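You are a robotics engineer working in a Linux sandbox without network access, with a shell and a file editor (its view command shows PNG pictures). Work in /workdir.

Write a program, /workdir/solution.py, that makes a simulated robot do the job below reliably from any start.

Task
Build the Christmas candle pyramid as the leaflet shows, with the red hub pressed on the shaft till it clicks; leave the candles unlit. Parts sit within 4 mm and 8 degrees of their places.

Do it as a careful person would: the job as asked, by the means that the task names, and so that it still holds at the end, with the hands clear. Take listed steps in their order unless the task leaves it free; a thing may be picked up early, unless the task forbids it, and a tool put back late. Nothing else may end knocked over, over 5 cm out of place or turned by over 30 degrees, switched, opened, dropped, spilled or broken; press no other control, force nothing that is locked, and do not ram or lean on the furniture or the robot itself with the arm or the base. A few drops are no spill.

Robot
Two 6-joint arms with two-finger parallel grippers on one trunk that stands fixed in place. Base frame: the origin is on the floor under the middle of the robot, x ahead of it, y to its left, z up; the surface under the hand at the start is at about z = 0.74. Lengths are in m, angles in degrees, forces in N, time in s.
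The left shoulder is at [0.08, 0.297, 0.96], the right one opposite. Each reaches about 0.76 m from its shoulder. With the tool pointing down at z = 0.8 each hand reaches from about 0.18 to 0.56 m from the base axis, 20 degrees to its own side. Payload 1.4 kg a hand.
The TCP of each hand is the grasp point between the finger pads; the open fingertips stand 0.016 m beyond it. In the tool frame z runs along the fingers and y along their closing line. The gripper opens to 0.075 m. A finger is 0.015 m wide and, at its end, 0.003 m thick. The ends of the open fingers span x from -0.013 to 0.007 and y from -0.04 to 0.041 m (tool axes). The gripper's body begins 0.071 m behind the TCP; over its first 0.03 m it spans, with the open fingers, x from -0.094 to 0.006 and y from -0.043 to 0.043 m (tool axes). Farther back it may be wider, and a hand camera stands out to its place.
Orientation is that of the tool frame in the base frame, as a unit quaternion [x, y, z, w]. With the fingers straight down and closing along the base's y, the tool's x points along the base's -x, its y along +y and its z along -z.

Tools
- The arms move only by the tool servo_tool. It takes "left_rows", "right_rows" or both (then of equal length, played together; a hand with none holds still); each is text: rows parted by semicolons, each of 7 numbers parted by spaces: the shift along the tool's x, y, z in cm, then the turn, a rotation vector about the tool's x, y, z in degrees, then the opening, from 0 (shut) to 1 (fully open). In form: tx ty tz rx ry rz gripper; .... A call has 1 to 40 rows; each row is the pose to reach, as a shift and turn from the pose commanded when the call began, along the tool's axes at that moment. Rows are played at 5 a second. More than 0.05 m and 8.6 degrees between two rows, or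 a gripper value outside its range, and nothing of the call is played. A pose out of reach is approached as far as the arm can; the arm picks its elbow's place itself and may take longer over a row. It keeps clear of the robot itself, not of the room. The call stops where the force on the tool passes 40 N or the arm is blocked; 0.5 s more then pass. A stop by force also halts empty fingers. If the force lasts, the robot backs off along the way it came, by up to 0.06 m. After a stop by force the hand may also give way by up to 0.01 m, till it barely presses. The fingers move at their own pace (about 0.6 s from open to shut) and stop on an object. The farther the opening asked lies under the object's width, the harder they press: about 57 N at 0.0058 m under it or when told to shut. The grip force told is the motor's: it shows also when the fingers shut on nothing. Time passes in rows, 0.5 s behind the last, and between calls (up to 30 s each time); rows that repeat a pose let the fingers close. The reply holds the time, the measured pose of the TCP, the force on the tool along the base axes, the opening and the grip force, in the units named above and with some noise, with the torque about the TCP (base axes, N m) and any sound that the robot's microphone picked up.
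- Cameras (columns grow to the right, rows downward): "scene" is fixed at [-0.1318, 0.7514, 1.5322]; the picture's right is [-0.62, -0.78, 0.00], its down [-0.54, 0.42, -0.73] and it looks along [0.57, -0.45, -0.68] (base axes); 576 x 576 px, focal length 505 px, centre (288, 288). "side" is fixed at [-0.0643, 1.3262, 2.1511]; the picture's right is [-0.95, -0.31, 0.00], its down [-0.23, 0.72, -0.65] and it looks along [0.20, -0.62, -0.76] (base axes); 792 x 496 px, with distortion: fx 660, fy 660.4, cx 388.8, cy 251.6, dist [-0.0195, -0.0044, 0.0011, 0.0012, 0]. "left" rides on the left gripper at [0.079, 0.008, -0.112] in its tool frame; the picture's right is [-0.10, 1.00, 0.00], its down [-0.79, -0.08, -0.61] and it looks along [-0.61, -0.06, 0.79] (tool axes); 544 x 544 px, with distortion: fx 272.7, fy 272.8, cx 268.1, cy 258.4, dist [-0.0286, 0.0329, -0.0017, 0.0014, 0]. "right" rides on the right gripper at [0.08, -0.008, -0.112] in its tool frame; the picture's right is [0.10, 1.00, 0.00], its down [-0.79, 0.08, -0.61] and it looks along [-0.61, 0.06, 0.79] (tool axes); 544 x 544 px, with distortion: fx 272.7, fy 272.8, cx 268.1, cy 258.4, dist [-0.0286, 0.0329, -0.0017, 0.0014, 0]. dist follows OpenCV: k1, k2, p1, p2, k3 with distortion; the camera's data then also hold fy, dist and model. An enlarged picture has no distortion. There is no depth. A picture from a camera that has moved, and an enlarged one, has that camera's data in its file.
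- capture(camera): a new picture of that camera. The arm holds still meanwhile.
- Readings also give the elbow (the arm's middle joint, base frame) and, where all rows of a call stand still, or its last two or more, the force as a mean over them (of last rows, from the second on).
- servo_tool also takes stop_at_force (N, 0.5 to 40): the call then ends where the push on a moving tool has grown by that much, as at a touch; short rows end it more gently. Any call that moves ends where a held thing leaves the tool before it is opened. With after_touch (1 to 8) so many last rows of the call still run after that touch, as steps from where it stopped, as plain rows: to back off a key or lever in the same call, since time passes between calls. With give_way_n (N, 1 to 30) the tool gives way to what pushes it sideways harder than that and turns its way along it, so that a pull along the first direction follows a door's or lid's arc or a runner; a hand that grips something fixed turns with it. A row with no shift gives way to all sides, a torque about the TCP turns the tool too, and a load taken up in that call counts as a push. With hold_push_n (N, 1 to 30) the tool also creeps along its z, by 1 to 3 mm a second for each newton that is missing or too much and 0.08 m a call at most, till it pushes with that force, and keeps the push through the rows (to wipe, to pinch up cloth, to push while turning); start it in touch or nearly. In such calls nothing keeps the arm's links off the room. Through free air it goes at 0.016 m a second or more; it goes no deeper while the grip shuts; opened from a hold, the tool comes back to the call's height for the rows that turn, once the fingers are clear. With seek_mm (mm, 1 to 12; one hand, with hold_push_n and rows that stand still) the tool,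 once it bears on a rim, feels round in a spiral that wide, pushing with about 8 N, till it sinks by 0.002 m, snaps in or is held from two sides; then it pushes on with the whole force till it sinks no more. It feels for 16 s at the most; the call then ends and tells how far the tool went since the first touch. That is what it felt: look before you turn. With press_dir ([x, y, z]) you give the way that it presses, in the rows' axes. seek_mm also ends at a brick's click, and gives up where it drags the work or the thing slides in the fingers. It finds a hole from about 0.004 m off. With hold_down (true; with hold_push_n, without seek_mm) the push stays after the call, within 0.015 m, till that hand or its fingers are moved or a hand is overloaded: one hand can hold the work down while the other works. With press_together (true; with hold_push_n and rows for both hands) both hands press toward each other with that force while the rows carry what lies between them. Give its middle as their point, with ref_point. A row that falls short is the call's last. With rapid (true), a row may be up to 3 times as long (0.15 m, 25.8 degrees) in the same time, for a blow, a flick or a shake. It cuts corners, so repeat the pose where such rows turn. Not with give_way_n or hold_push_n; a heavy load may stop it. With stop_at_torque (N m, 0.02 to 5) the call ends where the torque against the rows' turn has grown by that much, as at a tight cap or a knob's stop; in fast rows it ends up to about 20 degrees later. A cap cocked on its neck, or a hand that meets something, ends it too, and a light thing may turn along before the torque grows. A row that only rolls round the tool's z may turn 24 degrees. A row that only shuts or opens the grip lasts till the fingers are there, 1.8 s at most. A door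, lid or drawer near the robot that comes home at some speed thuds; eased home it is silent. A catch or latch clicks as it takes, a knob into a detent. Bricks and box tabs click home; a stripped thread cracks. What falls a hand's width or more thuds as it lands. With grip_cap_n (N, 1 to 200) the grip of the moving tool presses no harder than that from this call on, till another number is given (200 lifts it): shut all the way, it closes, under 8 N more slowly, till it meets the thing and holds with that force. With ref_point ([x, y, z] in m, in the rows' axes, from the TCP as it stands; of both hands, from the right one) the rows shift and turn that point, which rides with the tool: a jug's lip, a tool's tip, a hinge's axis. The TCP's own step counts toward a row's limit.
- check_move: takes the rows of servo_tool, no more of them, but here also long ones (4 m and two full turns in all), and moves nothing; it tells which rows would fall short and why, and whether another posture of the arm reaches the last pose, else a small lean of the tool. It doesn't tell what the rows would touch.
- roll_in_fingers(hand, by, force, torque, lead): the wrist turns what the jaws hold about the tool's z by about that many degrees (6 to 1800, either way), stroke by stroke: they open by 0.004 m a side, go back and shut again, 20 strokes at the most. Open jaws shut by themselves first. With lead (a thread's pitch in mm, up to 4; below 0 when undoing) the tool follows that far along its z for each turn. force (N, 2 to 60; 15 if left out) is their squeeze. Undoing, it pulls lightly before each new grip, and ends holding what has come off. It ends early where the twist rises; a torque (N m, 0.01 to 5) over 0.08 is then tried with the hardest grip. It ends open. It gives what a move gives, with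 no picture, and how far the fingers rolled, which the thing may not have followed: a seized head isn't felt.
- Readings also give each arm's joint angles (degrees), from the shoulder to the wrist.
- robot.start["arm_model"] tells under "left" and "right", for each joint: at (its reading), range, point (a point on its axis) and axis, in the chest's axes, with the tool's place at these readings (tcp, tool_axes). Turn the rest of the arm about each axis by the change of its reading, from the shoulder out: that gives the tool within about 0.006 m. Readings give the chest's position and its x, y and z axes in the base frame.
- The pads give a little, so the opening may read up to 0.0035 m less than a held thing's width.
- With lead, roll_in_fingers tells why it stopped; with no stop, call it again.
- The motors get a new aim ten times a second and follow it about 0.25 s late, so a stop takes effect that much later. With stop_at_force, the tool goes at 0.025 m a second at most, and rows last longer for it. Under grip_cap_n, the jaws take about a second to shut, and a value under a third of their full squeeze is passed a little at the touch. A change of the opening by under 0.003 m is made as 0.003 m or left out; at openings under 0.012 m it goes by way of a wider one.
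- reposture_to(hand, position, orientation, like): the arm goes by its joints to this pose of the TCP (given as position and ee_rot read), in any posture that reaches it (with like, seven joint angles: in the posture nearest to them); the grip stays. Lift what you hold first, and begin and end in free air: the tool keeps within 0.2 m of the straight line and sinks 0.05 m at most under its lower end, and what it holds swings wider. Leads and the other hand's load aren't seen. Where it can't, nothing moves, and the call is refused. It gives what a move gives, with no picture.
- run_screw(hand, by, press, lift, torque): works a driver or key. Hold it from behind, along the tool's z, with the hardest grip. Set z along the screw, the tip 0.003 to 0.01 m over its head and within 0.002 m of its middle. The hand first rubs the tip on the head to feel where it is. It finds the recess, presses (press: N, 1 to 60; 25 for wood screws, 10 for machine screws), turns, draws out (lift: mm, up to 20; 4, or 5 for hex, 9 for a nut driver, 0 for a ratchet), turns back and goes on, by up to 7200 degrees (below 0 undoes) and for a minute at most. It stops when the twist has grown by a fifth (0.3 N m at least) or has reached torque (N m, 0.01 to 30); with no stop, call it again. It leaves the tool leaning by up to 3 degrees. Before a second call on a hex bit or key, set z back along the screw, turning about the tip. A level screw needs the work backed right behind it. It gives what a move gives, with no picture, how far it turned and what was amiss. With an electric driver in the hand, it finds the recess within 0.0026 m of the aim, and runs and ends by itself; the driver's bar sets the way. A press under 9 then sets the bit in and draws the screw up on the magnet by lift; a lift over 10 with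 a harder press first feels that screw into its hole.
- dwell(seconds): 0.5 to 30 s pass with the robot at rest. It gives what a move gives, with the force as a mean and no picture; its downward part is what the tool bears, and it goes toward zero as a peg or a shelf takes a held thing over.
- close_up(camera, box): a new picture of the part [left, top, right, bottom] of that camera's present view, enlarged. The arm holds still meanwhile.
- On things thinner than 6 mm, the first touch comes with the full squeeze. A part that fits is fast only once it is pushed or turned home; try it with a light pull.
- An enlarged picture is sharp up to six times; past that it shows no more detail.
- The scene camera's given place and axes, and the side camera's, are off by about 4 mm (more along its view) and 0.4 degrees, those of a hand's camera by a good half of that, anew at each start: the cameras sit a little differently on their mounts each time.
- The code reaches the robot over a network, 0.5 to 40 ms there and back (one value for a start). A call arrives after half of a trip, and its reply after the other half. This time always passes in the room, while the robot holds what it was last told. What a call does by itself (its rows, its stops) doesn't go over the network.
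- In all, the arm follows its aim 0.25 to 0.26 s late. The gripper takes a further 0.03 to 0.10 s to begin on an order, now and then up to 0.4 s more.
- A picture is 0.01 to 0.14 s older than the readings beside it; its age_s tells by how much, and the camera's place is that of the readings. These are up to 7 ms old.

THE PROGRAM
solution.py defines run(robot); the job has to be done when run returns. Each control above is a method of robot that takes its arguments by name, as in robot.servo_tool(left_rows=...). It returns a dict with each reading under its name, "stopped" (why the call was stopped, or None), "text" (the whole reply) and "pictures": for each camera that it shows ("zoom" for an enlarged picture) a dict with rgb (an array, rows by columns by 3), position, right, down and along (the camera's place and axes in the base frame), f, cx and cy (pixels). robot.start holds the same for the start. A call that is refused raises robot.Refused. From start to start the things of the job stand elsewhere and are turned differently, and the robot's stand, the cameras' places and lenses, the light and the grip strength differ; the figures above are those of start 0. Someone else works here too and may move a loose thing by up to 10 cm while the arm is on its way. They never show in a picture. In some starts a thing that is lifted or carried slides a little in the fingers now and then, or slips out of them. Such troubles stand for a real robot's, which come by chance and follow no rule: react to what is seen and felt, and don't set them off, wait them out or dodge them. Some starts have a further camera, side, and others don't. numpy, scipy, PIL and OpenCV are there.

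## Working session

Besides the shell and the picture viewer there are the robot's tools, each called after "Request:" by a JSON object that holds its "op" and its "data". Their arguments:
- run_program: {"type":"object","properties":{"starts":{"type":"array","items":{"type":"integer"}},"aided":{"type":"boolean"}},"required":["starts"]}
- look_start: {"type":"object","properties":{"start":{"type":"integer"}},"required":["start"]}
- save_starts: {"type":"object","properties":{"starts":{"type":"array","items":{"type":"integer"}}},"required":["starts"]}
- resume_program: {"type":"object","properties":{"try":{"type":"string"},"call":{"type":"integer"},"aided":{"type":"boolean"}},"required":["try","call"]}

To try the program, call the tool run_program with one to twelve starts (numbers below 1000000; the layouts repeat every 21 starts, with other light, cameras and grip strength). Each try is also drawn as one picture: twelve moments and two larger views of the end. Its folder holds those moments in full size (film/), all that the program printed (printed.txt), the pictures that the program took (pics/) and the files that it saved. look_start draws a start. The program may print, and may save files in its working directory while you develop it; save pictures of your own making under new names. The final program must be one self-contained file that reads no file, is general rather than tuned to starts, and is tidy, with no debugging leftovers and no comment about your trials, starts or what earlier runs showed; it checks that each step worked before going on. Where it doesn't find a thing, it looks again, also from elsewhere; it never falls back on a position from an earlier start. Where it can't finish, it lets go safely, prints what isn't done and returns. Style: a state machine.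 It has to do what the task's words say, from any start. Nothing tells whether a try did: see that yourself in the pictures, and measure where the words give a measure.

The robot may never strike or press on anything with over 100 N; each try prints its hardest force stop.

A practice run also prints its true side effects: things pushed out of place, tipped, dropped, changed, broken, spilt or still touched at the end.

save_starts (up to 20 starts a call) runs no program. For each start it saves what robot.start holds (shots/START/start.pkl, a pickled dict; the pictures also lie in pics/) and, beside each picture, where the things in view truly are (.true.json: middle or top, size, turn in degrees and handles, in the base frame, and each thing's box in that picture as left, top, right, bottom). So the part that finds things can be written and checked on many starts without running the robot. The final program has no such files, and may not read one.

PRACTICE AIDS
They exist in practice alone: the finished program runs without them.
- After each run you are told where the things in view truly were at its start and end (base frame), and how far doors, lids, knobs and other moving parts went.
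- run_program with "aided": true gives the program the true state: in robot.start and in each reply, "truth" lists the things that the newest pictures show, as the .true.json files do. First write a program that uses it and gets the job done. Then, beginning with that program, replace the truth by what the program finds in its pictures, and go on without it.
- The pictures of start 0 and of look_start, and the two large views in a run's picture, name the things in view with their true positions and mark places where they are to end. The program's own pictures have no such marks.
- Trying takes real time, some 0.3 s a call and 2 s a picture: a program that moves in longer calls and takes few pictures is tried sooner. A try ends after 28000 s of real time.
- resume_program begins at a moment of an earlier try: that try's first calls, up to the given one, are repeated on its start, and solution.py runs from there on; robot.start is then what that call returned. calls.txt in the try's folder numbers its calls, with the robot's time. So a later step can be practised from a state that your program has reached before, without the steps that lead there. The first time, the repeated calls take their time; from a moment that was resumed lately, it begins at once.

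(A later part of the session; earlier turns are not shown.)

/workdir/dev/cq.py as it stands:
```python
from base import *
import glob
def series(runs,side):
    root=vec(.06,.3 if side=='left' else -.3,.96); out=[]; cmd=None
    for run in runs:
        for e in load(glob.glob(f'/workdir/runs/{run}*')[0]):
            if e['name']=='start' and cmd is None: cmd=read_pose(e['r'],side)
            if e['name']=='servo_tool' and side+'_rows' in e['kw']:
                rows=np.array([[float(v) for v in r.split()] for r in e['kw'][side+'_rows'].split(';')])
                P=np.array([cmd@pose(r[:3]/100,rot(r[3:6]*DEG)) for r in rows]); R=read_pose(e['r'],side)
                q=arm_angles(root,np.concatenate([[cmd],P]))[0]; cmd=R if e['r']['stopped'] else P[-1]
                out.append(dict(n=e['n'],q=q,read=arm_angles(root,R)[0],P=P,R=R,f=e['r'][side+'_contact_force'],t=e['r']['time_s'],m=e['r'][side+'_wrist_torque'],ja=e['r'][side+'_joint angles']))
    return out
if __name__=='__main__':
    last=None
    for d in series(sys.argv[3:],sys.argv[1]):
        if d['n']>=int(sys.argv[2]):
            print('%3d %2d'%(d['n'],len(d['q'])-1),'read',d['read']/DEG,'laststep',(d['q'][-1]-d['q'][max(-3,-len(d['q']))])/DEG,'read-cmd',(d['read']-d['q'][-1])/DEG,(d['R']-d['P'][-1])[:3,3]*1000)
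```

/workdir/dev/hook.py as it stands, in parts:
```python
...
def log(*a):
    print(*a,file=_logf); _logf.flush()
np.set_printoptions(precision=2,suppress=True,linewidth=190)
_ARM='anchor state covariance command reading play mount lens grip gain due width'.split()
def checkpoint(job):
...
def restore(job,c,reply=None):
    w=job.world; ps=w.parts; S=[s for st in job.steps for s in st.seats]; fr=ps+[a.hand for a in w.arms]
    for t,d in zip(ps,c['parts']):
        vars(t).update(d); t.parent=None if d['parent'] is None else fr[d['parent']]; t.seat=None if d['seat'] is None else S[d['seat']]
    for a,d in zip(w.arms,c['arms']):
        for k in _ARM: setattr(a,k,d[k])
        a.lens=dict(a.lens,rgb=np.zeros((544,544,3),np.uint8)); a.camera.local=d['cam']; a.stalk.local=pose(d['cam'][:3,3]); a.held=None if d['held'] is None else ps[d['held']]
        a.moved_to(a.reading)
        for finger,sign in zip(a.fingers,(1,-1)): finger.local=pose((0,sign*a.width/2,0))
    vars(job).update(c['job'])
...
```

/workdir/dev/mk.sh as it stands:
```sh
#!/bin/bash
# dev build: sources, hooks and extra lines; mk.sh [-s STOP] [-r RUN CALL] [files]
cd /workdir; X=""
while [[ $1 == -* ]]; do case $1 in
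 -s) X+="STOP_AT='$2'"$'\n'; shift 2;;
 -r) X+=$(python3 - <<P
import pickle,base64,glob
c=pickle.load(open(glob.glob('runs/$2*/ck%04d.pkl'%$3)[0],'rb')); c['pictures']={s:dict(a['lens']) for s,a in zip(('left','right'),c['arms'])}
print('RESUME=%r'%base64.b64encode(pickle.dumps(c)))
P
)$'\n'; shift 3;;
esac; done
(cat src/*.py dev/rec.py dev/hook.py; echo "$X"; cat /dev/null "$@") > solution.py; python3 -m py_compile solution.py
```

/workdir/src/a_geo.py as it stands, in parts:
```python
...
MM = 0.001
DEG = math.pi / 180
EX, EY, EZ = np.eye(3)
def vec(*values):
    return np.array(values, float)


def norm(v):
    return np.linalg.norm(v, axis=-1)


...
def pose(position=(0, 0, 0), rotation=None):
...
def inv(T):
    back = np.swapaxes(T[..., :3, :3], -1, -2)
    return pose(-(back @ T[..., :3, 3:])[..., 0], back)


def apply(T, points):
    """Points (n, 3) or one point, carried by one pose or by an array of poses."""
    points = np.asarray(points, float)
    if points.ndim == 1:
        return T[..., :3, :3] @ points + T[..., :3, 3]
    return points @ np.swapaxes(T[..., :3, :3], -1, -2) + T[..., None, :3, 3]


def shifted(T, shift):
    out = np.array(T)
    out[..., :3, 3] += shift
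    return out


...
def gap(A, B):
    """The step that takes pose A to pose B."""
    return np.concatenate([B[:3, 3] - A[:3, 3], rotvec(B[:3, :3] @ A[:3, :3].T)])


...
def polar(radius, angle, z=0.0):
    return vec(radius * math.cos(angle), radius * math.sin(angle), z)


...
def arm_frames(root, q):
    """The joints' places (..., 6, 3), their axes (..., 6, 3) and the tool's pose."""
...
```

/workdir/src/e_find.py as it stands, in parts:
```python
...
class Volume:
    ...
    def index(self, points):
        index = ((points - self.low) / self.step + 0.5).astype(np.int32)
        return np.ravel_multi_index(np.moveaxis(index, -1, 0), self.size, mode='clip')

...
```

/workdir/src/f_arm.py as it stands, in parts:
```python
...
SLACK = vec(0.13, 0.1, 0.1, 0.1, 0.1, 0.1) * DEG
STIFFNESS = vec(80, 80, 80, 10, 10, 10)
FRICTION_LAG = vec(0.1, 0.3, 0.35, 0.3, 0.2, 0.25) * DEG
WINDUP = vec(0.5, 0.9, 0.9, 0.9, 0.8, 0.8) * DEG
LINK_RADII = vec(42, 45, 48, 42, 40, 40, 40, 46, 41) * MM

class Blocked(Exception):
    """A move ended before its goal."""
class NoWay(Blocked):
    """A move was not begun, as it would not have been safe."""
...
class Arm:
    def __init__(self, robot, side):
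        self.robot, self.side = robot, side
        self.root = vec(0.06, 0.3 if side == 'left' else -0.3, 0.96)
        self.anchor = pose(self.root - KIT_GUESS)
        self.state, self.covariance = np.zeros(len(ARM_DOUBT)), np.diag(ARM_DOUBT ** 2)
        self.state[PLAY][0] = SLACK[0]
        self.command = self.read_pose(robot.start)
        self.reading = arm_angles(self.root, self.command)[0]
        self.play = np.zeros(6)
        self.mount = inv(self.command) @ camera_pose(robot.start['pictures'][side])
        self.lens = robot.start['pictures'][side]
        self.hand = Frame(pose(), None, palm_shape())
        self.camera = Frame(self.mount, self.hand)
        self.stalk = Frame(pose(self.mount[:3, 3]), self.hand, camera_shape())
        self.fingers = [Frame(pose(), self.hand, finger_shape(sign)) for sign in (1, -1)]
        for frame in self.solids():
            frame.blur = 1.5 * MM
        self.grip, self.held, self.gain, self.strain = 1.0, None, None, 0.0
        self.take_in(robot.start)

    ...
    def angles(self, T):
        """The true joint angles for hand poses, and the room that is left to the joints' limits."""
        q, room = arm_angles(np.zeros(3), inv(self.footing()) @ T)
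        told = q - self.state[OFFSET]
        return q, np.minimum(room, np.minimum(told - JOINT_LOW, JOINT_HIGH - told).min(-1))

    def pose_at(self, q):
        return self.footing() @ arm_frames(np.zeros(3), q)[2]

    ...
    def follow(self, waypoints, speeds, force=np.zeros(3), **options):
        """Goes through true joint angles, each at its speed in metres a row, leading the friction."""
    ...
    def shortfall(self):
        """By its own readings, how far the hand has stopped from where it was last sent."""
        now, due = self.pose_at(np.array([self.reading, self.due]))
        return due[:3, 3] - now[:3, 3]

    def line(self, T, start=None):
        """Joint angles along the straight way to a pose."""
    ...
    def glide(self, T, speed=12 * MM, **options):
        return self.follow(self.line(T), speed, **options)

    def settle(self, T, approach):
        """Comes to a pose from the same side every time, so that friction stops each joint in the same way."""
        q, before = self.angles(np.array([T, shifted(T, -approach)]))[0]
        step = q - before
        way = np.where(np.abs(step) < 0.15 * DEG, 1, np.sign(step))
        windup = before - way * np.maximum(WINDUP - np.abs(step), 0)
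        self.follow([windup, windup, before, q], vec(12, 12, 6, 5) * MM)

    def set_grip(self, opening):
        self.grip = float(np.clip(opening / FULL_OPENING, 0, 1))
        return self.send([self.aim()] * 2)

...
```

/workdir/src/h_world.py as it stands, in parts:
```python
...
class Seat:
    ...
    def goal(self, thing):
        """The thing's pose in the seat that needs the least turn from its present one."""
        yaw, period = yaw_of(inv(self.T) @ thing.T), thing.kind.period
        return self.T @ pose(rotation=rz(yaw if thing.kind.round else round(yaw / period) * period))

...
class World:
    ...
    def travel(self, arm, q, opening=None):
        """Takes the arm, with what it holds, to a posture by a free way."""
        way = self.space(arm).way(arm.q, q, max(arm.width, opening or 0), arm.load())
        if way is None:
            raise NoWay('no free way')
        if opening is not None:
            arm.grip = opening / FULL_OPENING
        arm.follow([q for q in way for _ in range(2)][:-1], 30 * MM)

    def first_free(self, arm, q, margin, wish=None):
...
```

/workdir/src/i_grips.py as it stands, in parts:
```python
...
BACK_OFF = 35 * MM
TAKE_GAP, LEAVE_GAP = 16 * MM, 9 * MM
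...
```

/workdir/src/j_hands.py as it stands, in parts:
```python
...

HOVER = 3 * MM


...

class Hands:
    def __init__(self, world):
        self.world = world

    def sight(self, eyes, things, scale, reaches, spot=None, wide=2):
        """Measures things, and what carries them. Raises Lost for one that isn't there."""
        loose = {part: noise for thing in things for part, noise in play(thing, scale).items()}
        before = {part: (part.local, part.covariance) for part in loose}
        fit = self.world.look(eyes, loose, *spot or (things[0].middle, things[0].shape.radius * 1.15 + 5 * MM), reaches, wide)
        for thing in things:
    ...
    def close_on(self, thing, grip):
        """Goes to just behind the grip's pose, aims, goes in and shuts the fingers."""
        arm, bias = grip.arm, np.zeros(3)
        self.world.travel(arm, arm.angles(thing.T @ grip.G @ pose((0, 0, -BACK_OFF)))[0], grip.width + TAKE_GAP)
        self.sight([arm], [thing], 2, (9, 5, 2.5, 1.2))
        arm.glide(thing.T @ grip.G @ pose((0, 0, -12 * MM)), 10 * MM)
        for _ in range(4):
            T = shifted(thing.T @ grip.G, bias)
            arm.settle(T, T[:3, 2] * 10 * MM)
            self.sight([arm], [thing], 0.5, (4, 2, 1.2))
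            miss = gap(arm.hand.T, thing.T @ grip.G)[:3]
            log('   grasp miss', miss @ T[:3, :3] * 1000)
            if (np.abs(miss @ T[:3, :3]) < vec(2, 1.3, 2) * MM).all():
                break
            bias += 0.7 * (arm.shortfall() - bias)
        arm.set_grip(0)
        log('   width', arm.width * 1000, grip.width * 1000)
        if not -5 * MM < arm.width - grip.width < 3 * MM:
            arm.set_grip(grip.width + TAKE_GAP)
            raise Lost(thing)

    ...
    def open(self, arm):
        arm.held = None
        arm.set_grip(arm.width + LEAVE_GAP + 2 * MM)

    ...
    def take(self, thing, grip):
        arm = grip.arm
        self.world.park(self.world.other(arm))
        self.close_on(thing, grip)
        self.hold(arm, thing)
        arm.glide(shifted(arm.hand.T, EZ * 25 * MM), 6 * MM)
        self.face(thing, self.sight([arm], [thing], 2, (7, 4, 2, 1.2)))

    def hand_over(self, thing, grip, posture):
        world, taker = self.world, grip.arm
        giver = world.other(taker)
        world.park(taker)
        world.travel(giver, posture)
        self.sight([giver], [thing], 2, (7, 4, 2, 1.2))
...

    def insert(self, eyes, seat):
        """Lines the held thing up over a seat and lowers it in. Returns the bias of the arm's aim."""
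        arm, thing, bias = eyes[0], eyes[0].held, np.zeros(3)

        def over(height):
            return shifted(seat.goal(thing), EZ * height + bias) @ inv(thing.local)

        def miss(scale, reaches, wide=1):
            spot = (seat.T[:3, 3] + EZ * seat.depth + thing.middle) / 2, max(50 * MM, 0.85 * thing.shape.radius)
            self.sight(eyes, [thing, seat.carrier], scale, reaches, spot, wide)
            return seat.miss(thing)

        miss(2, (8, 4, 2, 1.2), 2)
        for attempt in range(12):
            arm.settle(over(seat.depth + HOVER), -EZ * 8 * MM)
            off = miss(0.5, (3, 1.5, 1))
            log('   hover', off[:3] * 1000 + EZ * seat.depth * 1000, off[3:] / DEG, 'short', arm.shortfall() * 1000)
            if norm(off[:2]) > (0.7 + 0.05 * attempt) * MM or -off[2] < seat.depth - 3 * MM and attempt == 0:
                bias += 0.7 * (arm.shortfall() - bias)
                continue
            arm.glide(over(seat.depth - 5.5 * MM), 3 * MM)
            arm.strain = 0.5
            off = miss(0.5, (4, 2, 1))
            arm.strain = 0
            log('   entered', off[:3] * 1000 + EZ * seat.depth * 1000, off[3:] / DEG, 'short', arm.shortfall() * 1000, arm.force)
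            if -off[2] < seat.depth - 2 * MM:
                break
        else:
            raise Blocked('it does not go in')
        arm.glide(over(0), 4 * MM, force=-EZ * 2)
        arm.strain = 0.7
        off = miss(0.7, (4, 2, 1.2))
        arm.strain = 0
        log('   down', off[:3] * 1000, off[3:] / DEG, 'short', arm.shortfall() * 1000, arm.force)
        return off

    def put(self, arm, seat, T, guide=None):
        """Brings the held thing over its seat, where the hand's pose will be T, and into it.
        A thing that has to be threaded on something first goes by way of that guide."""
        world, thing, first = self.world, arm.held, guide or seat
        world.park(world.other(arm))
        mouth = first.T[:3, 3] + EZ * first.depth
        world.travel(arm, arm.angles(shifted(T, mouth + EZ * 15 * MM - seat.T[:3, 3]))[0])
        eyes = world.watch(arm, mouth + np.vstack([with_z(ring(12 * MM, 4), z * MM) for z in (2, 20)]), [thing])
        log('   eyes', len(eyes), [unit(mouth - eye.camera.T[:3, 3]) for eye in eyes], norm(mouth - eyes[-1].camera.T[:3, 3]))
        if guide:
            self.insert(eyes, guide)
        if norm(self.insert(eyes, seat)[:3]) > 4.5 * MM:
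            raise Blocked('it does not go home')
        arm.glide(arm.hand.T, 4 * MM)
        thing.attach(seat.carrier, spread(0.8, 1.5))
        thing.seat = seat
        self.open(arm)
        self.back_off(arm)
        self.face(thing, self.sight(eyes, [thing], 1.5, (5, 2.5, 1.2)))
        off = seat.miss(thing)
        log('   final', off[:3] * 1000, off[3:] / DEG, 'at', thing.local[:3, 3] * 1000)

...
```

Request:
{"op": "resume_program", "data": {"try": "020_start6", "call": 43}}

```text
start 6: the program ran to its end; ended at 112 s after 88 calls; force stops 0; side effects: none; picture: runs/023_start6/film.png
truly, at the start (base frame, m): eight-sided pyramid base middle [0.57, 0.16, 0.758], turned -90.0 degrees; white turntable middle [0.615, -0.159, 0.84], turned -90.0 degrees; wooden snowman middle [0.338, 0.232, 0.769], turned -125.0 degrees; wooden fir tree middle [0.369, 0.319, 0.782], turned -43.0 degrees; wooden fir tree middle [0.386, -0.074, 0.782], turned 1.0 degrees; turned pillar middle [0.482, 0.022, 0.819], turned -90.0 degrees; turned pillar middle [0.482, -0.024, 0.819], turned -90.0 degrees; turned pillar middle [0.482, -0.07, 0.819], turned -90.0 degrees; turned pillar middle [0.482, -0.116, 0.819], turned -90.0 degrees; top cross middle [0.615, -0.032, 0.761], turned -90.0 degrees; fan paddle middle [0.482, 0.48, 0.771], turned -90.0 degrees; fan paddle middle [0.322, 0.446, 0.745], turned -35.0 degrees; fan paddle middle [0.482, 0.33, 0.771], turned -90.0 degrees; fan paddle middle [0.635, 0.496, 0.762], turned 65.0 degrees; fan paddle middle [0.618, 0.405, 0.771], turned -90.0 degrees; fan paddle middle [0.461, 0.397, 0.77], turned -93.0 degrees
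truly, at the end (base frame, m): eight-sided pyramid base middle [0.57, 0.16, 0.758], turned -90.0 degrees; white turntable middle [0.615, -0.159, 0.84], turned -90.0 degrees; wooden snowman middle [0.338, 0.232, 0.769], turned -125.0 degrees; wooden fir tree middle [0.369, 0.319, 0.782], turned -43.0 degrees; wooden fir tree middle [0.386, -0.074, 0.782], turned 1.0 degrees; turned pillar middle [0.482, 0.022, 0.819], turned -90.0 degrees; turned pillar middle [0.482, -0.024, 0.819], turned -90.0 degrees; turned pillar middle [0.482, -0.07, 0.819], turned -90.0 degrees; turned pillar middle [0.482, -0.116, 0.819], turned -90.0 degrees; top cross middle [0.615, -0.032, 0.761], turned -90.0 degrees; fan paddle middle [0.482, 0.48, 0.771], turned -90.0 degrees; fan paddle middle [0.322, 0.446, 0.745], turned -35.0 degrees; fan paddle middle [0.482, 0.33, 0.771], turned -90.0 degrees; fan paddle middle [0.635, 0.496, 0.762], turned 65.0 degrees; fan paddle middle [0.618, 0.405, 0.771], turned -90.0 degrees; fan paddle middle [0.461, 0.397, 0.77], turned -93.0 degrees
seated 0 troubles 0 calls 131
```

```bash
cd /workdir && cut -c1-110 runs/023_start6/dev.txt | grep -v 'base  '
```

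```text
== <lambda> call 43
posture [ 40.53  67.67 -41.72 -67.06  -0.27   3.13]
dwell    [-0.14  0.02 -0.15  0.35  0.2  -0.  ] [-0.65 -0.97  0.03] [ 2.29 -0.23  0.18]
dwell    [-0.14  0.03 -0.15  0.34  0.2  -0.  ] [-0.65 -0.97 -0.07] [ 1.29 -0.03  1.29]
dwell    [-0.13  0.01 -0.08  0.28  0.2  -0.01] [-0.72 -0.9  -0.27] [0.93 0.01 0.69]
dwell    [-0.14 -0.03  0.04  0.21  0.2  -0.01] [-0.86 -0.91 -0.37] [-0.05  0.71  0.7 ]
snap     [-0.12  0.09 -0.09  0.24  0.01  0.05] [-0.71 -1.33 -0.84] [-0.05  0.71  0.7 ]
snap     [-0.12  0.09 -0.09  0.24  0.01  0.05] [-0.71 -1.33 -0.84] [-0.05  0.71  0.7 ]
snap     [-0.12  0.09 -0.09  0.24  0.01  0.05] [-0.71 -1.33 -0.84] [-0.05  0.71  0.7 ]
still    [-0.14 -0.03  0.04  0.21  0.2  -0.01] [-0.86 -0.91 -0.37] [ 0.51 -0.03  1.29]
 snap    [-0.12  0.1  -0.09  0.23  0.01  0.05] [-0.71 -1.33 -0.96] [ 0.51 -0.03  1.29]
still    [-0.14 -0.02  0.04  0.2   0.2  -0.01] [-0.86 -0.91 -0.47] [0.99 0.23 1.79]
 snap    [-0.13  0.08 -0.06  0.22  0.02  0.05] [-0.78 -1.41 -0.97] [0.99 0.23 1.79]
still    [-0.14 -0.02  0.04  0.2   0.2  -0.01] [-0.86 -0.91 -0.47] [0.68 0.34 0.39]
 snap    [-0.13  0.08 -0.06  0.22  0.02  0.05] [-0.78 -1.41 -0.97] [0.68 0.34 0.39]
still    [-0.11  0.2  -0.46  0.65  0.1  -0.04] [-0.86 -0.91 -0.57] [0.48 1.03 0.29]
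 snap    [-0.12  0.07 -0.01  0.2   0.01  0.05] [-0.86 -1.34 -1.09] [0.48 1.03 0.29]
still    [-0.11  0.2  -0.46  0.65  0.1  -0.04] [-0.86 -0.91 -0.57] [ 0.25 -0.33  0.9 ]
 snap    [-0.12  0.07 -0.02  0.2   0.01  0.05] [-0.86 -1.35 -1.1 ] [ 0.25 -0.33  0.9 ]
still    [-0.11  0.2  -0.45  0.64  0.1  -0.04] [-0.86 -0.91 -0.67] [0.98 0.23 0.29]
 snap    [-0.12  0.08 -0.03  0.21  0.01  0.05] [-0.86 -1.35 -1.1 ] [0.98 0.23 0.29]
j3 1     [-0.1   0.15 -0.33  0.56  0.09 -0.05] [-1.02 -0.78 -0.77] [1.32 0.47 1.18]
j3 2     [-0.05  0.18 -0.34  0.55  0.06 -0.09] [-0.98 -0.29 -0.97] [2.56 0.08 0.77]
j3 3     [ 0.08  0.3  -0.73  0.93  0.05 -0.1 ] [-0.95  1.14 -0.57] [-5.56 -0.54  0.46]
j3 4     [ 0.07  0.29 -0.29  1.02 -0.02 -0.11] [-3.26  0.74 -3.47] [ 0.52  0.47 -0.41]
j3 5     [ 0.05  0.06  0.37  0.98  0.01 -0.03] [-5.52  0.57 -5.17] [-0.87 -0.86 -1.69]
j3 6     [0.01 0.   0.44 1.23 0.13 0.03] [-6.57  0.41 -5.47] [ 6.19  0.53 -0.67]
j3 5     [ 0.01  0.07 -0.22  1.43  0.1  -0.03] [-4.44  0.44 -2.37] [-3.09 -0.4   0.13]
j3 4     [ 0.02 -0.1   0.36  1.04 -0.04 -0.1 ] [-5.2   0.16 -3.47] [10.47 -0.74 -2.41]
j3 3     [-0.02 -0.02 -0.11  1.03  0.13  0.03] [-3.22  0.18 -1.27] [-5.88 -0.14  0.16]
j3 2     [ 0.03 -0.2   0.57  0.3  -0.04 -0.18] [-3.16  0.4  -2.17] [-3.11 -0.12 -0.17]
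j3 1     [ 0.   -0.12  0.43 -0.06  0.01 -0.07] [-1.44  0.1  -1.37] [ 9.98  0.85 -2.51]
j3 0     [-0.03 -0.09  0.37  0.01  0.02 -0.09] [-1.48 -0.25 -1.47] [-1.54  0.51 -0.58]
j4 1     [-0.01  0.01  0.03  0.08  0.08 -0.09] [-0.45  0.18 -0.47] [-3.32 -0.21 -0.26]
j4 2     [-0.05 -0.12 -0.07 -0.    0.26 -0.07] [0.68 0.27 1.73] [ 3.5   0.44 -1.44]
j4 3     [-0.03  0.02 -0.33  0.24  0.69 -0.02] [0.57 1.68 1.33] [-6.16  0.61 -0.23]
j4 4     [ 0.07  0.02 -0.41  0.33  0.63 -0.1 ] [0.63 2.68 1.73] [-2.48  0.    0.13]
j4 5     [ 0.   -0.2   0.6  -0.13  1.19 -0.01] [-1.7   3.49 -1.47] [ 6.97 -0.4  -1.28]
j4 6     [-0.01 -0.22  0.65 -0.15  1.19 -0.01] [-1.77  3.41 -1.47] [ 6.55  0.48 -0.97]
j4 5     [-0.01 -0.06  0.32  0.15  1.13  0.02] [-1.82  3.2  -1.77] [ 4.54  0.74 -0.85]
j4 4     [-0.14 -0.24  0.66 -0.16  1.25 -0.01] [-1.73  2.07 -1.37] [-7.64 -0.22  0.08]
j4 3     [ 0.08  0.09 -0.24  0.26  0.83 -0.07] [-0.13  3.33 -0.07] [-8.98 -0.27  0.7 ]
j4 2     [-0.11  0.01 -0.11  0.13  0.78  0.02] [-0.02  1.    0.23] [-3.99  0.23  0.54]
j4 1     [-0.1  -0.3   1.15 -0.69  0.41 -0.01] [-1.94  0.14 -2.77] [ 7.16 -0.17 -2.28]
j4 0     [-0.1  -0.3   1.15 -0.69  0.41 -0.01] [-1.94  0.14 -2.77] [ 7.13 -0.67 -1.98]
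j0 1     [-0.02 -0.16  0.62 -0.42  0.38  0.08] [-0.85  0.79 -1.37] [-3.62  0.05  0.34]
j0 2     [ 0.1   0.05 -0.13 -0.16  0.35  0.02] [1.03 2.07 0.63] [-8.96 -0.69 -0.4 ]
j0 3     [ 0.08  0.15 -0.6   0.22  0.37  0.03] [1.54 1.9  1.83] [-10.01  -0.71   0.61]
j0 4     [ 0.27  0.48 -1.32  0.51  0.2  -0.1 ] [2.82 3.7  2.33] [ 3.2  -0.86  0.27]
j0 5     [ 0.36  0.38 -0.93  0.36  0.11 -0.04] [1.84 4.4  1.13] [ 1.68 -0.5   0.38]
j0 6     [ 0.44  0.35 -0.9   0.37  0.06 -0.1 ] [1.79 5.11 1.33] [2.55 0.08 0.37]
j0 5     [ 0.39  0.24 -0.4   0.2   0.2   0.01] [ 0.45  4.93 -0.37] [ 5.34  0.45 -1.36]
j0 4     [ 0.3   0.43 -0.77  0.51  0.28  0.02] [ 0.44  4.15 -0.77] [-8.16 -0.05 -0.11]
j0 3     [ 0.21  0.47 -0.78  0.5   0.2   0.03] [ 0.4   2.87 -1.07] [-8.65 -0.03  0.6 ]
j0 2     [ 0.11  0.27 -0.34  0.15  0.19  0.02] [ 0.27  1.8  -0.97] [ 0.72 -0.08  0.19]
j0 1     [ 0.11  0.26 -0.35  0.17  0.19  0.02] [ 0.27  1.8  -0.87] [ 2.8   1.3  -0.03]
j0 0     [-0.06  0.33 -0.61  0.39  0.26  0.01] [ 0.48  0.04 -0.37] [-0.19  0.55  0.2 ]
press20  [-0.09 -0.32 -0.03  0.58  0.21  0.06] [-0.97 -0.43  2.33] [0.95 0.65 1.19]
press25  [-0.07 -0.42  0.27  0.38  0.19  0.04] [-1.34 -0.24  1.93] [ 0.94 -0.13  0.69]
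press30  [-0.11 -0.76  0.39 -0.08  0.38  0.1 ] [ 0.93 -0.21  5.83] [-0.38 -0.17  2.5 ]
     look 1 tray 0.73/179 | r   7.0  -1.3  -2.3  -0.1  -0.2  -0.4 m5
  read z 772.4 true z 33.4
press35  [-0.08 -0.42 -0.34 -1.32  0.17 -0.  ] [ 7.82 -0.45  9.63] [-5.31 -0.3   5.06]
press40  [-0.05 -0.32 -0.85 -2.12  0.27 -0.01] [12.88  0.23 13.83] [0.52 0.41 5.19]
press45  [-0.11 -0.33 -1.2  -2.78  0.21 -0.01] [16.99 -0.65 17.83] [-0.44 -0.6   7.21]
     look 2 tray 0.75/157 | r   6.5   0.6  -0.8   0.2  -0.3  -0.3 m4
  read z 769.4 true z 32.8
press50  [-0.07 -0.72 -0.62 -4.33  0.28  0.03] [20.98  0.01 22.13] [1.12 0.32 7.59]
press55  [-0.06 -0.59 -1.03 -5.33  0.08 -0.05] [25.98 -0.45 26.03] [ 2.02 -0.32  7.58]
press60  [-0.03 -0.61 -1.35 -5.92  0.17  0.02] [29.62  0.12 29.93] [-1.81 -0.06  9.52]
     look 3 tray 0.80/145 | r   5.9   0.4   0.8   0.3  -0.3  -0.4 m4
  read z 766.3 true z 32.3
press65  [-0.11 -1.22 -0.15 -7.61  0.25  0.02] [31.74 -0.64 33.13] [-5.78 -0.88 10.46]
press70  [-0.08 -1.24 -0.46 -8.22  0.29 -0.01] [35.38 -0.07 37.23] [-3.88  0.41 12.04]
press75  [-0.13 -1.42 -0.43 -8.96  0.16  0.01] [38.37 -1.04 41.13] [-0.46  0.27 12.1 ]
     look 4 tray 0.74/119 | r   6.2   0.7   2.6   0.5  -0.6  -0.6 m6
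  read z 762.5 true z 31.7
press60  [-0.1  -1.04  0.06 -7.54  0.15  0.08] [29.77 -0.79 29.43] [-1.05 -0.07  7.61]
     look 5 tray 0.84/142 | r   4.6  -0.7  -0.7   0.2  -0.2  -0.5 m3
  read z 765.7 true z 32.2
press45  [-0.11 -1.    0.82 -5.11  0.05  0.08] [17.6  -1.17 17.53] [-1.8   0.15  5.82]
     look 6 tray 0.76/155 | r   3.4  -0.9  -2.5   0.0   0.0  -0.3 m2
  read z 768.9 true z 32.6
press30  [-0.1  -0.33  0.51 -2.53  0.23  0.04] [ 7.76 -0.52  5.93] [ 1.89 -0.55  0.48]
     look 7 tray 0.74/170 | r   2.9  -2.1  -4.2  -0.3   0.3  -0.3 m3
  read z 772.3 true z 33.1
press15  [-0.07  0.32 -0.15 -0.43  0.14 -0.  ] [ 1.29 -0.39 -1.57] [ 5.4  -0.42 -2.55]
     look 8 tray 0.75/186 | r   3.2  -2.1  -4.6  -0.3   0.4  -0.3 m4
  read z 779.8 true z 39.0
```

```bash
cd /workdir/dev && cat > cq2.py <<'E'
from cq import *
def ja(a): return vec(a[0],a[1],a[3]-90,a[4]-90,90-a[5],-a[6])*DEG
def grav(q):
    points,axes,T=arm_frames(np.zeros(3),q)
    W=((points[2],4,1),(points[3],7,2),(apply(T,(-0.035,0,-0.11)),9,5))
    return sum((np.cross(at-points,-EZ*w)*axes).sum(-1)*(np.arange(6)<=last) for at,w,last in W)
runs=[[os.path.basename(r)] for r in sorted(glob.glob('../runs/017*')+glob.glob('../runs/019*')+glob.glob('../runs/020*'))]+[['020_start6','022_start6'],['020_start6','021_start6']]
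A=[]
for r in runs:
  for side in('left','right'):
    play=np.zeros(6); rows=[]
    for d in series(r,side):
        for a,b in zip(d['q'],d['q'][1:]): play=np.clip(play+(b-a)/(0.3*DEG),-1,1)
        if len(r)>1 and (d['n']<44 or '021' in r[1] and d['n']>60): continue
        q=ja(d['ja']); rows.append((((q-d['q'][-1])/DEG),play.copy(),grav(q),(d['q'][-1]-d['q'][-2])/DEG,(q-d['read'])/DEG))
    if rows: A+=rows; e=np.array([x[0] for x in rows]); print(r[-1],side,len(rows),e.mean(0),e.std(0))
E_,P,G,V,Q=(np.array(c) for c in zip(*A))
print('ja-ik',np.median(Q,0),np.median(np.abs(Q),0))
for j in range(6):
    X=np.c_[P[:,j],G[:,j],V[:,j],np.ones(len(P))]; k=np.abs(E_[:,j])<2; c=np.linalg.lstsq(X[k],E_[k,j],rcond=None)[0]; print(j,np.round(c,3).tolist(),'sd %.2f -> %.2f'%(E_[k,j].std(),(E_[k,j]-X[k]@c).std()))
E
python3 cq2.py | tail -22
```

```text
017_start20 left 9 [-0.76  0.02 -0.1   0.03 -2.77 -9.5 ] [39.05  0.13  0.33  0.34  6.61 75.1 ]
017_start20 right 6 [-0.01  0.04 -0.12  0.2   0.09 -0.02] [0.09 0.24 0.25 0.13 0.36 0.29]
017_start7 left 9 [-0.41 -0.    0.04 -0.12 -3.39 -3.86] [42.21  0.33  0.33  0.24  6.79 68.18]
017_start7 right 6 [-0.03  0.05 -0.08  0.09 -0.05  0.09] [0.14 0.35 0.44 0.13 0.21 0.32]
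019_start10 left 20 [19.18 -0.05  0.12 -0.04 11.77  5.38] [39.3   0.21  0.22  0.35 35.66 92.37]
019_start10 right 14 [ 0.04 -0.06 -0.    0.13  0.07 -0.06] [0.18 0.34 0.37 0.4  0.28 0.37]
019_start20 left 16 [-6.43  0.03 -0.14  0.06  9.82 28.51] [41.76  0.21  0.39  0.44 38.72 85.21]
019_start20 right 14 [-0.   -0.07  0.13  0.13 -0.06 -0.11] [0.1  0.3  0.32 0.5  0.38 0.27]
020_start0 left 9 [-13.96   0.04   0.13  -0.16  -1.58   5.27] [45.26  0.31  0.41  0.28  7.66 58.45]
020_start0 right 8 [ 0.11 -0.1   0.22 -0.16 -0.11 -0.17] [0.15 0.25 0.32 0.34 0.3  0.33]
020_start6 left 9 [-3.12  0.13 -0.11 -0.01 -0.06 -5.75] [41.25  0.38  0.66  0.42  9.47 76.96]
020_start6 right 8 [ 0.06 -0.23  0.33 -0.2  -0.05 -0.3 ] [0.17 0.29 0.57 0.58 0.38 0.33]
022_start6 right 118 [-0.04 -0.99  2.04 -1.03 -0.14 -0.2 ] [0.09 1.25 2.55 1.37 0.16 0.14]
021_start6 left 1 [ -4.01  -0.47   1.14  -0.43  78.04 150.67] [0. 0. 0. 0. 0. 0.]
021_start6 right 7 [ 0.01  0.    0.1   0.11  0.08 -0.01] [0.17 0.16 0.39 0.37 0.39 0.27]
ja-ik [ 0.    0.    0.   -0.   -0.01 -0.01] [0.05 0.06 0.08 0.07 0.08 0.08]
0 [-0.005, 0.0, -0.009, 0.013] sd 0.23 -> 0.23
1 [-0.013, -0.06, -0.028, 0.287] sd 0.41 -> 0.37
2 [-0.1, 0.226, -0.001, -0.839] sd 0.50 -> 0.48
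3 [-0.24, -0.21, -0.026, -0.047] sd 0.52 -> 0.46
4 [-0.168, 0.394, -0.047, -0.097] sd 0.43 -> 0.38
5 [-0.184, 4.442, -0.016, -0.063] sd 0.35 -> 0.28
```

```bash
cd /workdir && python3 - <<'E'
import re
def sub(f,a,b):
    s=open(f).read(); assert a in s,(f,a); open(f,'w').write(s.replace(a,b))
def between(f,a,b,new):
    s=open(f).read(); i=s.index(a); j=s.index(b,i); open(f,'w').write(s[:i]+new+s[j:])
f='src/f_arm.py'
sub(f,"STIFFNESS = vec(80, 80, 80, 10, 10, 10)\nFRICTION_LAG = vec(0.1, 0.3, 0.35, 0.3, 0.2, 0.25) * DEG\nWINDUP = vec(0.5, 0.9, 0.9, 0.9, 0.8, 0.8) * DEG\n",
"STIFFNESS = vec(120, 120, 120, 11, 11, 11)\nFRICTION_LAG = vec(0.03, 0.03, 0.1, 0.25, 0.18, 0.18) * DEG\n")
between(f,"    def settle(","    def set_grip(",'''    def creep(self, poses, push=0.0):
        """Goes slowly through poses that lie close together, allowing for the droop, and pushes down."""
        q, room = self.angles(shifted(np.array(poses), self.droop))
        if room.min() < -0.03:
            raise NoWay('out of reach')
        self.follow(q, 4 * MM, -EZ * push)

    def hover(self, T):
        """Creeps to a pose in free air and learns how far the soft joints let the hand droop there."""
        self.creep(self.pose_at(self.line(T)))
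        self.droop = self.droop + 0.45 * (self.shortfall() - self.droop)

''')
sub(f,"        self.grip, self.held, self.gain, self.strain = 1.0, None, None, 0.0\n","        self.grip, self.held, self.gain, self.strain, self.droop = 1.0, None, None, 0.0, np.zeros(3)\n")
sub('src/h_world.py',"        arm.follow([q for q in way for _ in range(2)][:-1], 30 * MM)\n","        arm.droop = np.zeros(3)\n        arm.follow([q for q in way for _ in range(2)][:-1], 30 * MM)\n")
f='src/j_hands.py'
sub(f,"HOVER = 3 * MM\n","HOVER = 5 * MM\n")
sub(f,"class Hands:\n",'''def stirred(T, radius, count):
    """Poses on a level spiral out from T, and T again."""
    return [shifted(T, polar(radius * math.sqrt(k / count), k * 1.1)) for k in range(count + 1)] + [T]


class Hands:
''')
between(f,"        arm, bias = grip.arm, np.zeros(3)\n","        arm.set_grip(0)\n",'''        arm = grip.arm
        self.world.travel(arm, arm.angles(thing.T @ grip.G @ pose((0, 0, -BACK_OFF)))[0], grip.width + TAKE_GAP)
        self.sight([arm], [thing], 2, (9, 5, 2.5, 1.2))
        arm.glide(thing.T @ grip.G @ pose((0, 0, -12 * MM)), 10 * MM)
        for _ in range(4):
            arm.hover(thing.T @ grip.G)
            self.sight([arm], [thing], 0.5, (4, 2, 1.2))
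            miss = gap(arm.hand.T, thing.T @ grip.G)[:3] @ arm.hand.T[:3, :3]
            log('   grasp miss', miss * 1000)
            if (np.abs(miss) < vec(2.2, 1.5, 2.2) * MM).all():
                break
''')
between(f,"    def insert(","    def put(",'''    def insert(self, eyes, seat):
        """Lines the held thing up over a seat, feels for the hole and lowers the thing into it."""
        arm, thing = eyes[0], eyes[0].held

        def over(height):
            return shifted(seat.goal(thing), EZ * height) @ inv(thing.local)

        def measure(scale, reaches, strain=0.0, wide=1):
            """How far the thing is off the seat's axis and above its floor."""
            spot = (seat.T[:3, 3] + EZ * seat.depth + thing.middle) / 2, max(50 * MM, 0.85 * thing.shape.radius)
            arm.strain = strain
            try:
                self.sight(eyes, [thing, seat.carrier], scale, reaches, spot, wide)
            finally:
                arm.strain = 0.0
            miss = seat.miss(thing)
            log('   at', (miss[:3] + EZ * seat.depth) * 1000, miss[3:] / DEG, 'short', arm.shortfall() * 1000, arm.force)
            return norm(miss[:2]), -miss[2]

        measure(2, (8, 4, 2, 1.2), wide=2)
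        for attempt in range(8):
            for _ in range(3):
                arm.hover(over(seat.depth + HOVER))
                if measure(0.5, (4, 2, 1))[0] < 2.2 * MM:
                    break
            arm.creep([over(seat.depth + MM)] + stirred(over(seat.depth - 3.5 * MM), min(1.5 + attempt / 2, 3) * MM, 6 + 2 * attempt))
            aside, height = measure(0.6, (4, 2, 1), 0.3)
            for push in (1.5, 3, 5, 7):
                if height > seat.depth - 1.5 * MM and (aside > 1.1 * MM or push > 3):
                    break
                arm.creep(stirred(over(max(height - 14 * MM, 0)), MM, 5), push)
                aside, height = measure(0.7, (5, 2.5, 1.2), push / 6)
                if height < 1.3 * MM:
                    return
            arm.creep([shifted(arm.hand.T, EZ * (seat.depth + 2 * HOVER - height))])
        raise Blocked('it does not go in')

''')
sub(f,'''        if norm(self.insert(eyes, seat)[:3]) > 4.5 * MM:
            raise Blocked('it does not go home')
        arm.glide(arm.hand.T, 4 * MM)
''','''        self.insert(eyes, seat)
        arm.creep([arm.hand.T])
''')
sub('dev/hook.py',"_ARM='anchor","_ARM='droop anchor")
sub('dev/hook.py',"setattr(a,k,d[k])","setattr(a,k,d.get(k,getattr(a,k,None)))")
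E
cat > dev/d.sh <<'E'
#!/bin/bash
# d.sh RUN [from-line-pattern]: the log without the looks
grep -v '^     ' /workdir/runs/$1*/dev.txt | cut -c1-${W:-150}
E
chmod +x dev/d.sh; dev/mk.sh -s pillar -r 020_start6 43 && echo ok
```

```text
ok
```

Request:
{"op": "resume_program", "data": {"try": "020_start6", "call": 43}}

```text
start 6: the program ran to its end; ended at 205 s after 144 calls; force stops 0; side effects: none; picture: runs/024_start6/film.png
truly, at the start (base frame, m): eight-sided pyramid base middle [0.57, 0.16, 0.758], turned -90.0 degrees; white turntable middle [0.615, -0.159, 0.84], turned -90.0 degrees; wooden snowman middle [0.338, 0.232, 0.769], turned -125.0 degrees; wooden fir tree middle [0.369, 0.319, 0.782], turned -43.0 degrees; wooden fir tree middle [0.386, -0.074, 0.782], turned 1.0 degrees; turned pillar middle [0.482, 0.022, 0.819], turned -90.0 degrees; turned pillar middle [0.482, -0.024, 0.819], turned -90.0 degrees; turned pillar middle [0.482, -0.07, 0.819], turned -90.0 degrees; turned pillar middle [0.482, -0.116, 0.819], turned -90.0 degrees; top cross middle [0.615, -0.032, 0.761], turned -90.0 degrees; fan paddle middle [0.482, 0.48, 0.771], turned -90.0 degrees; fan paddle middle [0.322, 0.446, 0.745], turned -35.0 degrees; fan paddle middle [0.482, 0.33, 0.771], turned -90.0 degrees; fan paddle middle [0.635, 0.496, 0.762], turned 65.0 degrees; fan paddle middle [0.618, 0.405, 0.771], turned -90.0 degrees; fan paddle middle [0.461, 0.397, 0.77], turned -93.0 degrees
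truly, at the end (base frame, m): eight-sided pyramid base middle [0.57, 0.16, 0.758], turned -90.0 degrees; white turntable middle [0.569, 0.161, 0.845], turned -123.0 degrees; wooden snowman middle [0.541, 0.179, 0.8], turned -124.0 degrees; wooden fir tree middle [0.369, 0.319, 0.782], turned -43.0 degrees; wooden fir tree middle [0.386, -0.074, 0.782], turned 1.0 degrees; turned pillar middle [0.482, 0.022, 0.819], turned -90.0 degrees; turned pillar middle [0.482, -0.024, 0.819], turned -90.0 degrees; turned pillar middle [0.482, -0.07, 0.819], turned -90.0 degrees; turned pillar middle [0.482, -0.116, 0.819], turned -90.0 degrees; top cross middle [0.615, -0.032, 0.761], turned -90.0 degrees; fan paddle middle [0.483, 0.48, 0.771], turned -90.0 degrees; fan paddle middle [0.322, 0.446, 0.745], turned -35.0 degrees; fan paddle middle [0.483, 0.33, 0.771], turned -90.0 degrees; fan paddle middle [0.635, 0.496, 0.762], turned 65.0 degrees; fan paddle middle [0.619, 0.405, 0.771], turned -90.0 degrees; fan paddle middle [0.461, 0.397, 0.77], turned -93.0 degrees
seated 2 troubles 1 calls 187
```

```bash
cd /workdir && dev/d.sh 024
```

```text
== choose call 43
== plan call 43
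   route turntable 10.6 [('right', 60, array([ 2.,  1., 98.]))] turn 0 0.3s
== take call 43
   grasp miss [-1.39  0.69 -0.17]
   width 7.0 8.0
== plan call 54
   route turntable 10.8 [] turn 0 0.0s
== put call 54
   put right lean 60 [-0.09  0.04  6.  ] 10.8
   eyes 2 [array([ 0.62,  0.55, -0.56]), array([ 0.22, -0.78, -0.59])] 0.2797142649769931
   at [-5.13  1.58 -7.54] [0.32 0.01 0.  ] short [3.02 1.98 2.  ] [-9.51 -8.78  0.81]
   at [-0.45  4.25 -1.32] [0.46 0.15 0.  ] short [0.19 1.42 3.24] [ 8.86  7.23 -1.57]
   at [ 0.49  1.07 -4.77] [0.2  0.18 0.  ] short [1.64 1.6  1.87] [-6.18 -5.74 -1.65]
   at [-0.35 -0.31  3.88] [ 0.24 -0.08 -0.  ] short [-0.8   1.93  1.55] [-1.   -0.7   0.01]
   at [-0.26 -0.29 10.74] [ 0.16 -0.18 -0.  ] short [0.13 0.84 1.97] [-7.27 -6.41  3.05]
   final [-0.22 -0.31 -1.43] [ 0.08 -0.21 -0.  ] at [0.22 0.31 7.43]
== choose call 83
== plan call 83
   route snowman 11.8 [('left', 15, array([ 0.,  0., 45.]))] turn 0 0.4s
== take call 83
   grasp miss [-0.98  2.56  1.39]
   grasp miss [-1.51  1.35  0.12]
   width 20.299999999999997 22.0
   facing 2.5 0.0 yaw -152
== plan call 98
   route snowman 12.0 [('left', 15, array([ 0.,  1., 45.])), ('right', 150, array([ 1.,  0., 18.])), ('left', 48, array([ 1., -0., 45.]))] turn 0 1.3s
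== hand_over call 98
   grasp miss [-0.41 -1.66  0.65]
   grasp miss [ 0.35 -1.4   0.24]
   width 26.1 28.0
   facing 2.1 1.4 yaw -91
== plan call 118
   route snowman 12.1 [('right', 150, array([ 1.,  0., 18.])), ('left', 48, array([ 1., -0., 45.]))] turn 0 0.2s
== hand_over call 118
   grasp miss [ 1.9   0.58 -0.27]
   width 20.299999999999997 22.0
   facing 7.4 1.7 yaw 174
== plan call 134
   route snowman 10.5 [] turn -30 0.1s
== steer call 134
   stroke turntable right lean 75 z 137 -30 [0. 0. 0.] share 1.00 7.3
   grasp miss [3.23 1.07 1.02]
   grasp miss [0.65 1.1  0.87]
   width 7.0 8.0
   steered -29.815236165986825 [-0.62 -0.26  0.  ] [-10.66 -10.33   3.54]
   moved [ 1.62  0.3  -0.05] [ -0.4    0.51 -28.7 ]
== choose call 151
== plan call 151
   route snowman 12.6 [] turn 0 0.0s
== put call 151
   put left lean 46 [-27.2   20.27  22.38] 12.6
   eyes 2 [array([ 0.86, -0.07, -0.5 ]), array([ 0.15,  0.83, -0.54])] 0.27995747693110123
   at [  0.52  -0.59 -14.76] [ 0.   -1.23  0.34] short [2.84 0.43 1.29] [-4.    1.64  1.25]
   at [-0.01 -2.02 -4.54] [ 0.03 -0.23 -0.29] short [ 0.33 -1.46  0.85] [ 0.27 -0.79  2.61]
   at [-0.46  0.35  4.03] [ 0.19 -0.03 -0.15] short [-0.62  0.12  0.29] [-3.6   1.53  1.16]
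   at [-0.58  0.27  6.35] [-0.92 -1.83  0.17] short [-0.34 -0.61  1.53] [-1.98 -0.06  7.48]
   facing 13.9 6.8 yaw 149
   final [ 0.12  0.21 -0.39] [ 0.2  -0.14 -1.88] at [-34.98  -0.25  15.09]
== choose call 177
== plan call 177
   route tree 10.0 [('left', 48, array([-1.,  1., 47.]))] turn 0 1.5s
== take call 177
   grasp miss [ 1.09 -0.63 -0.12]
   width 22.0 18.000000000000004
!! trouble Lost(<<run_path>.Thing object at 0x7f9232161c50>) tree
== recover call 187
```

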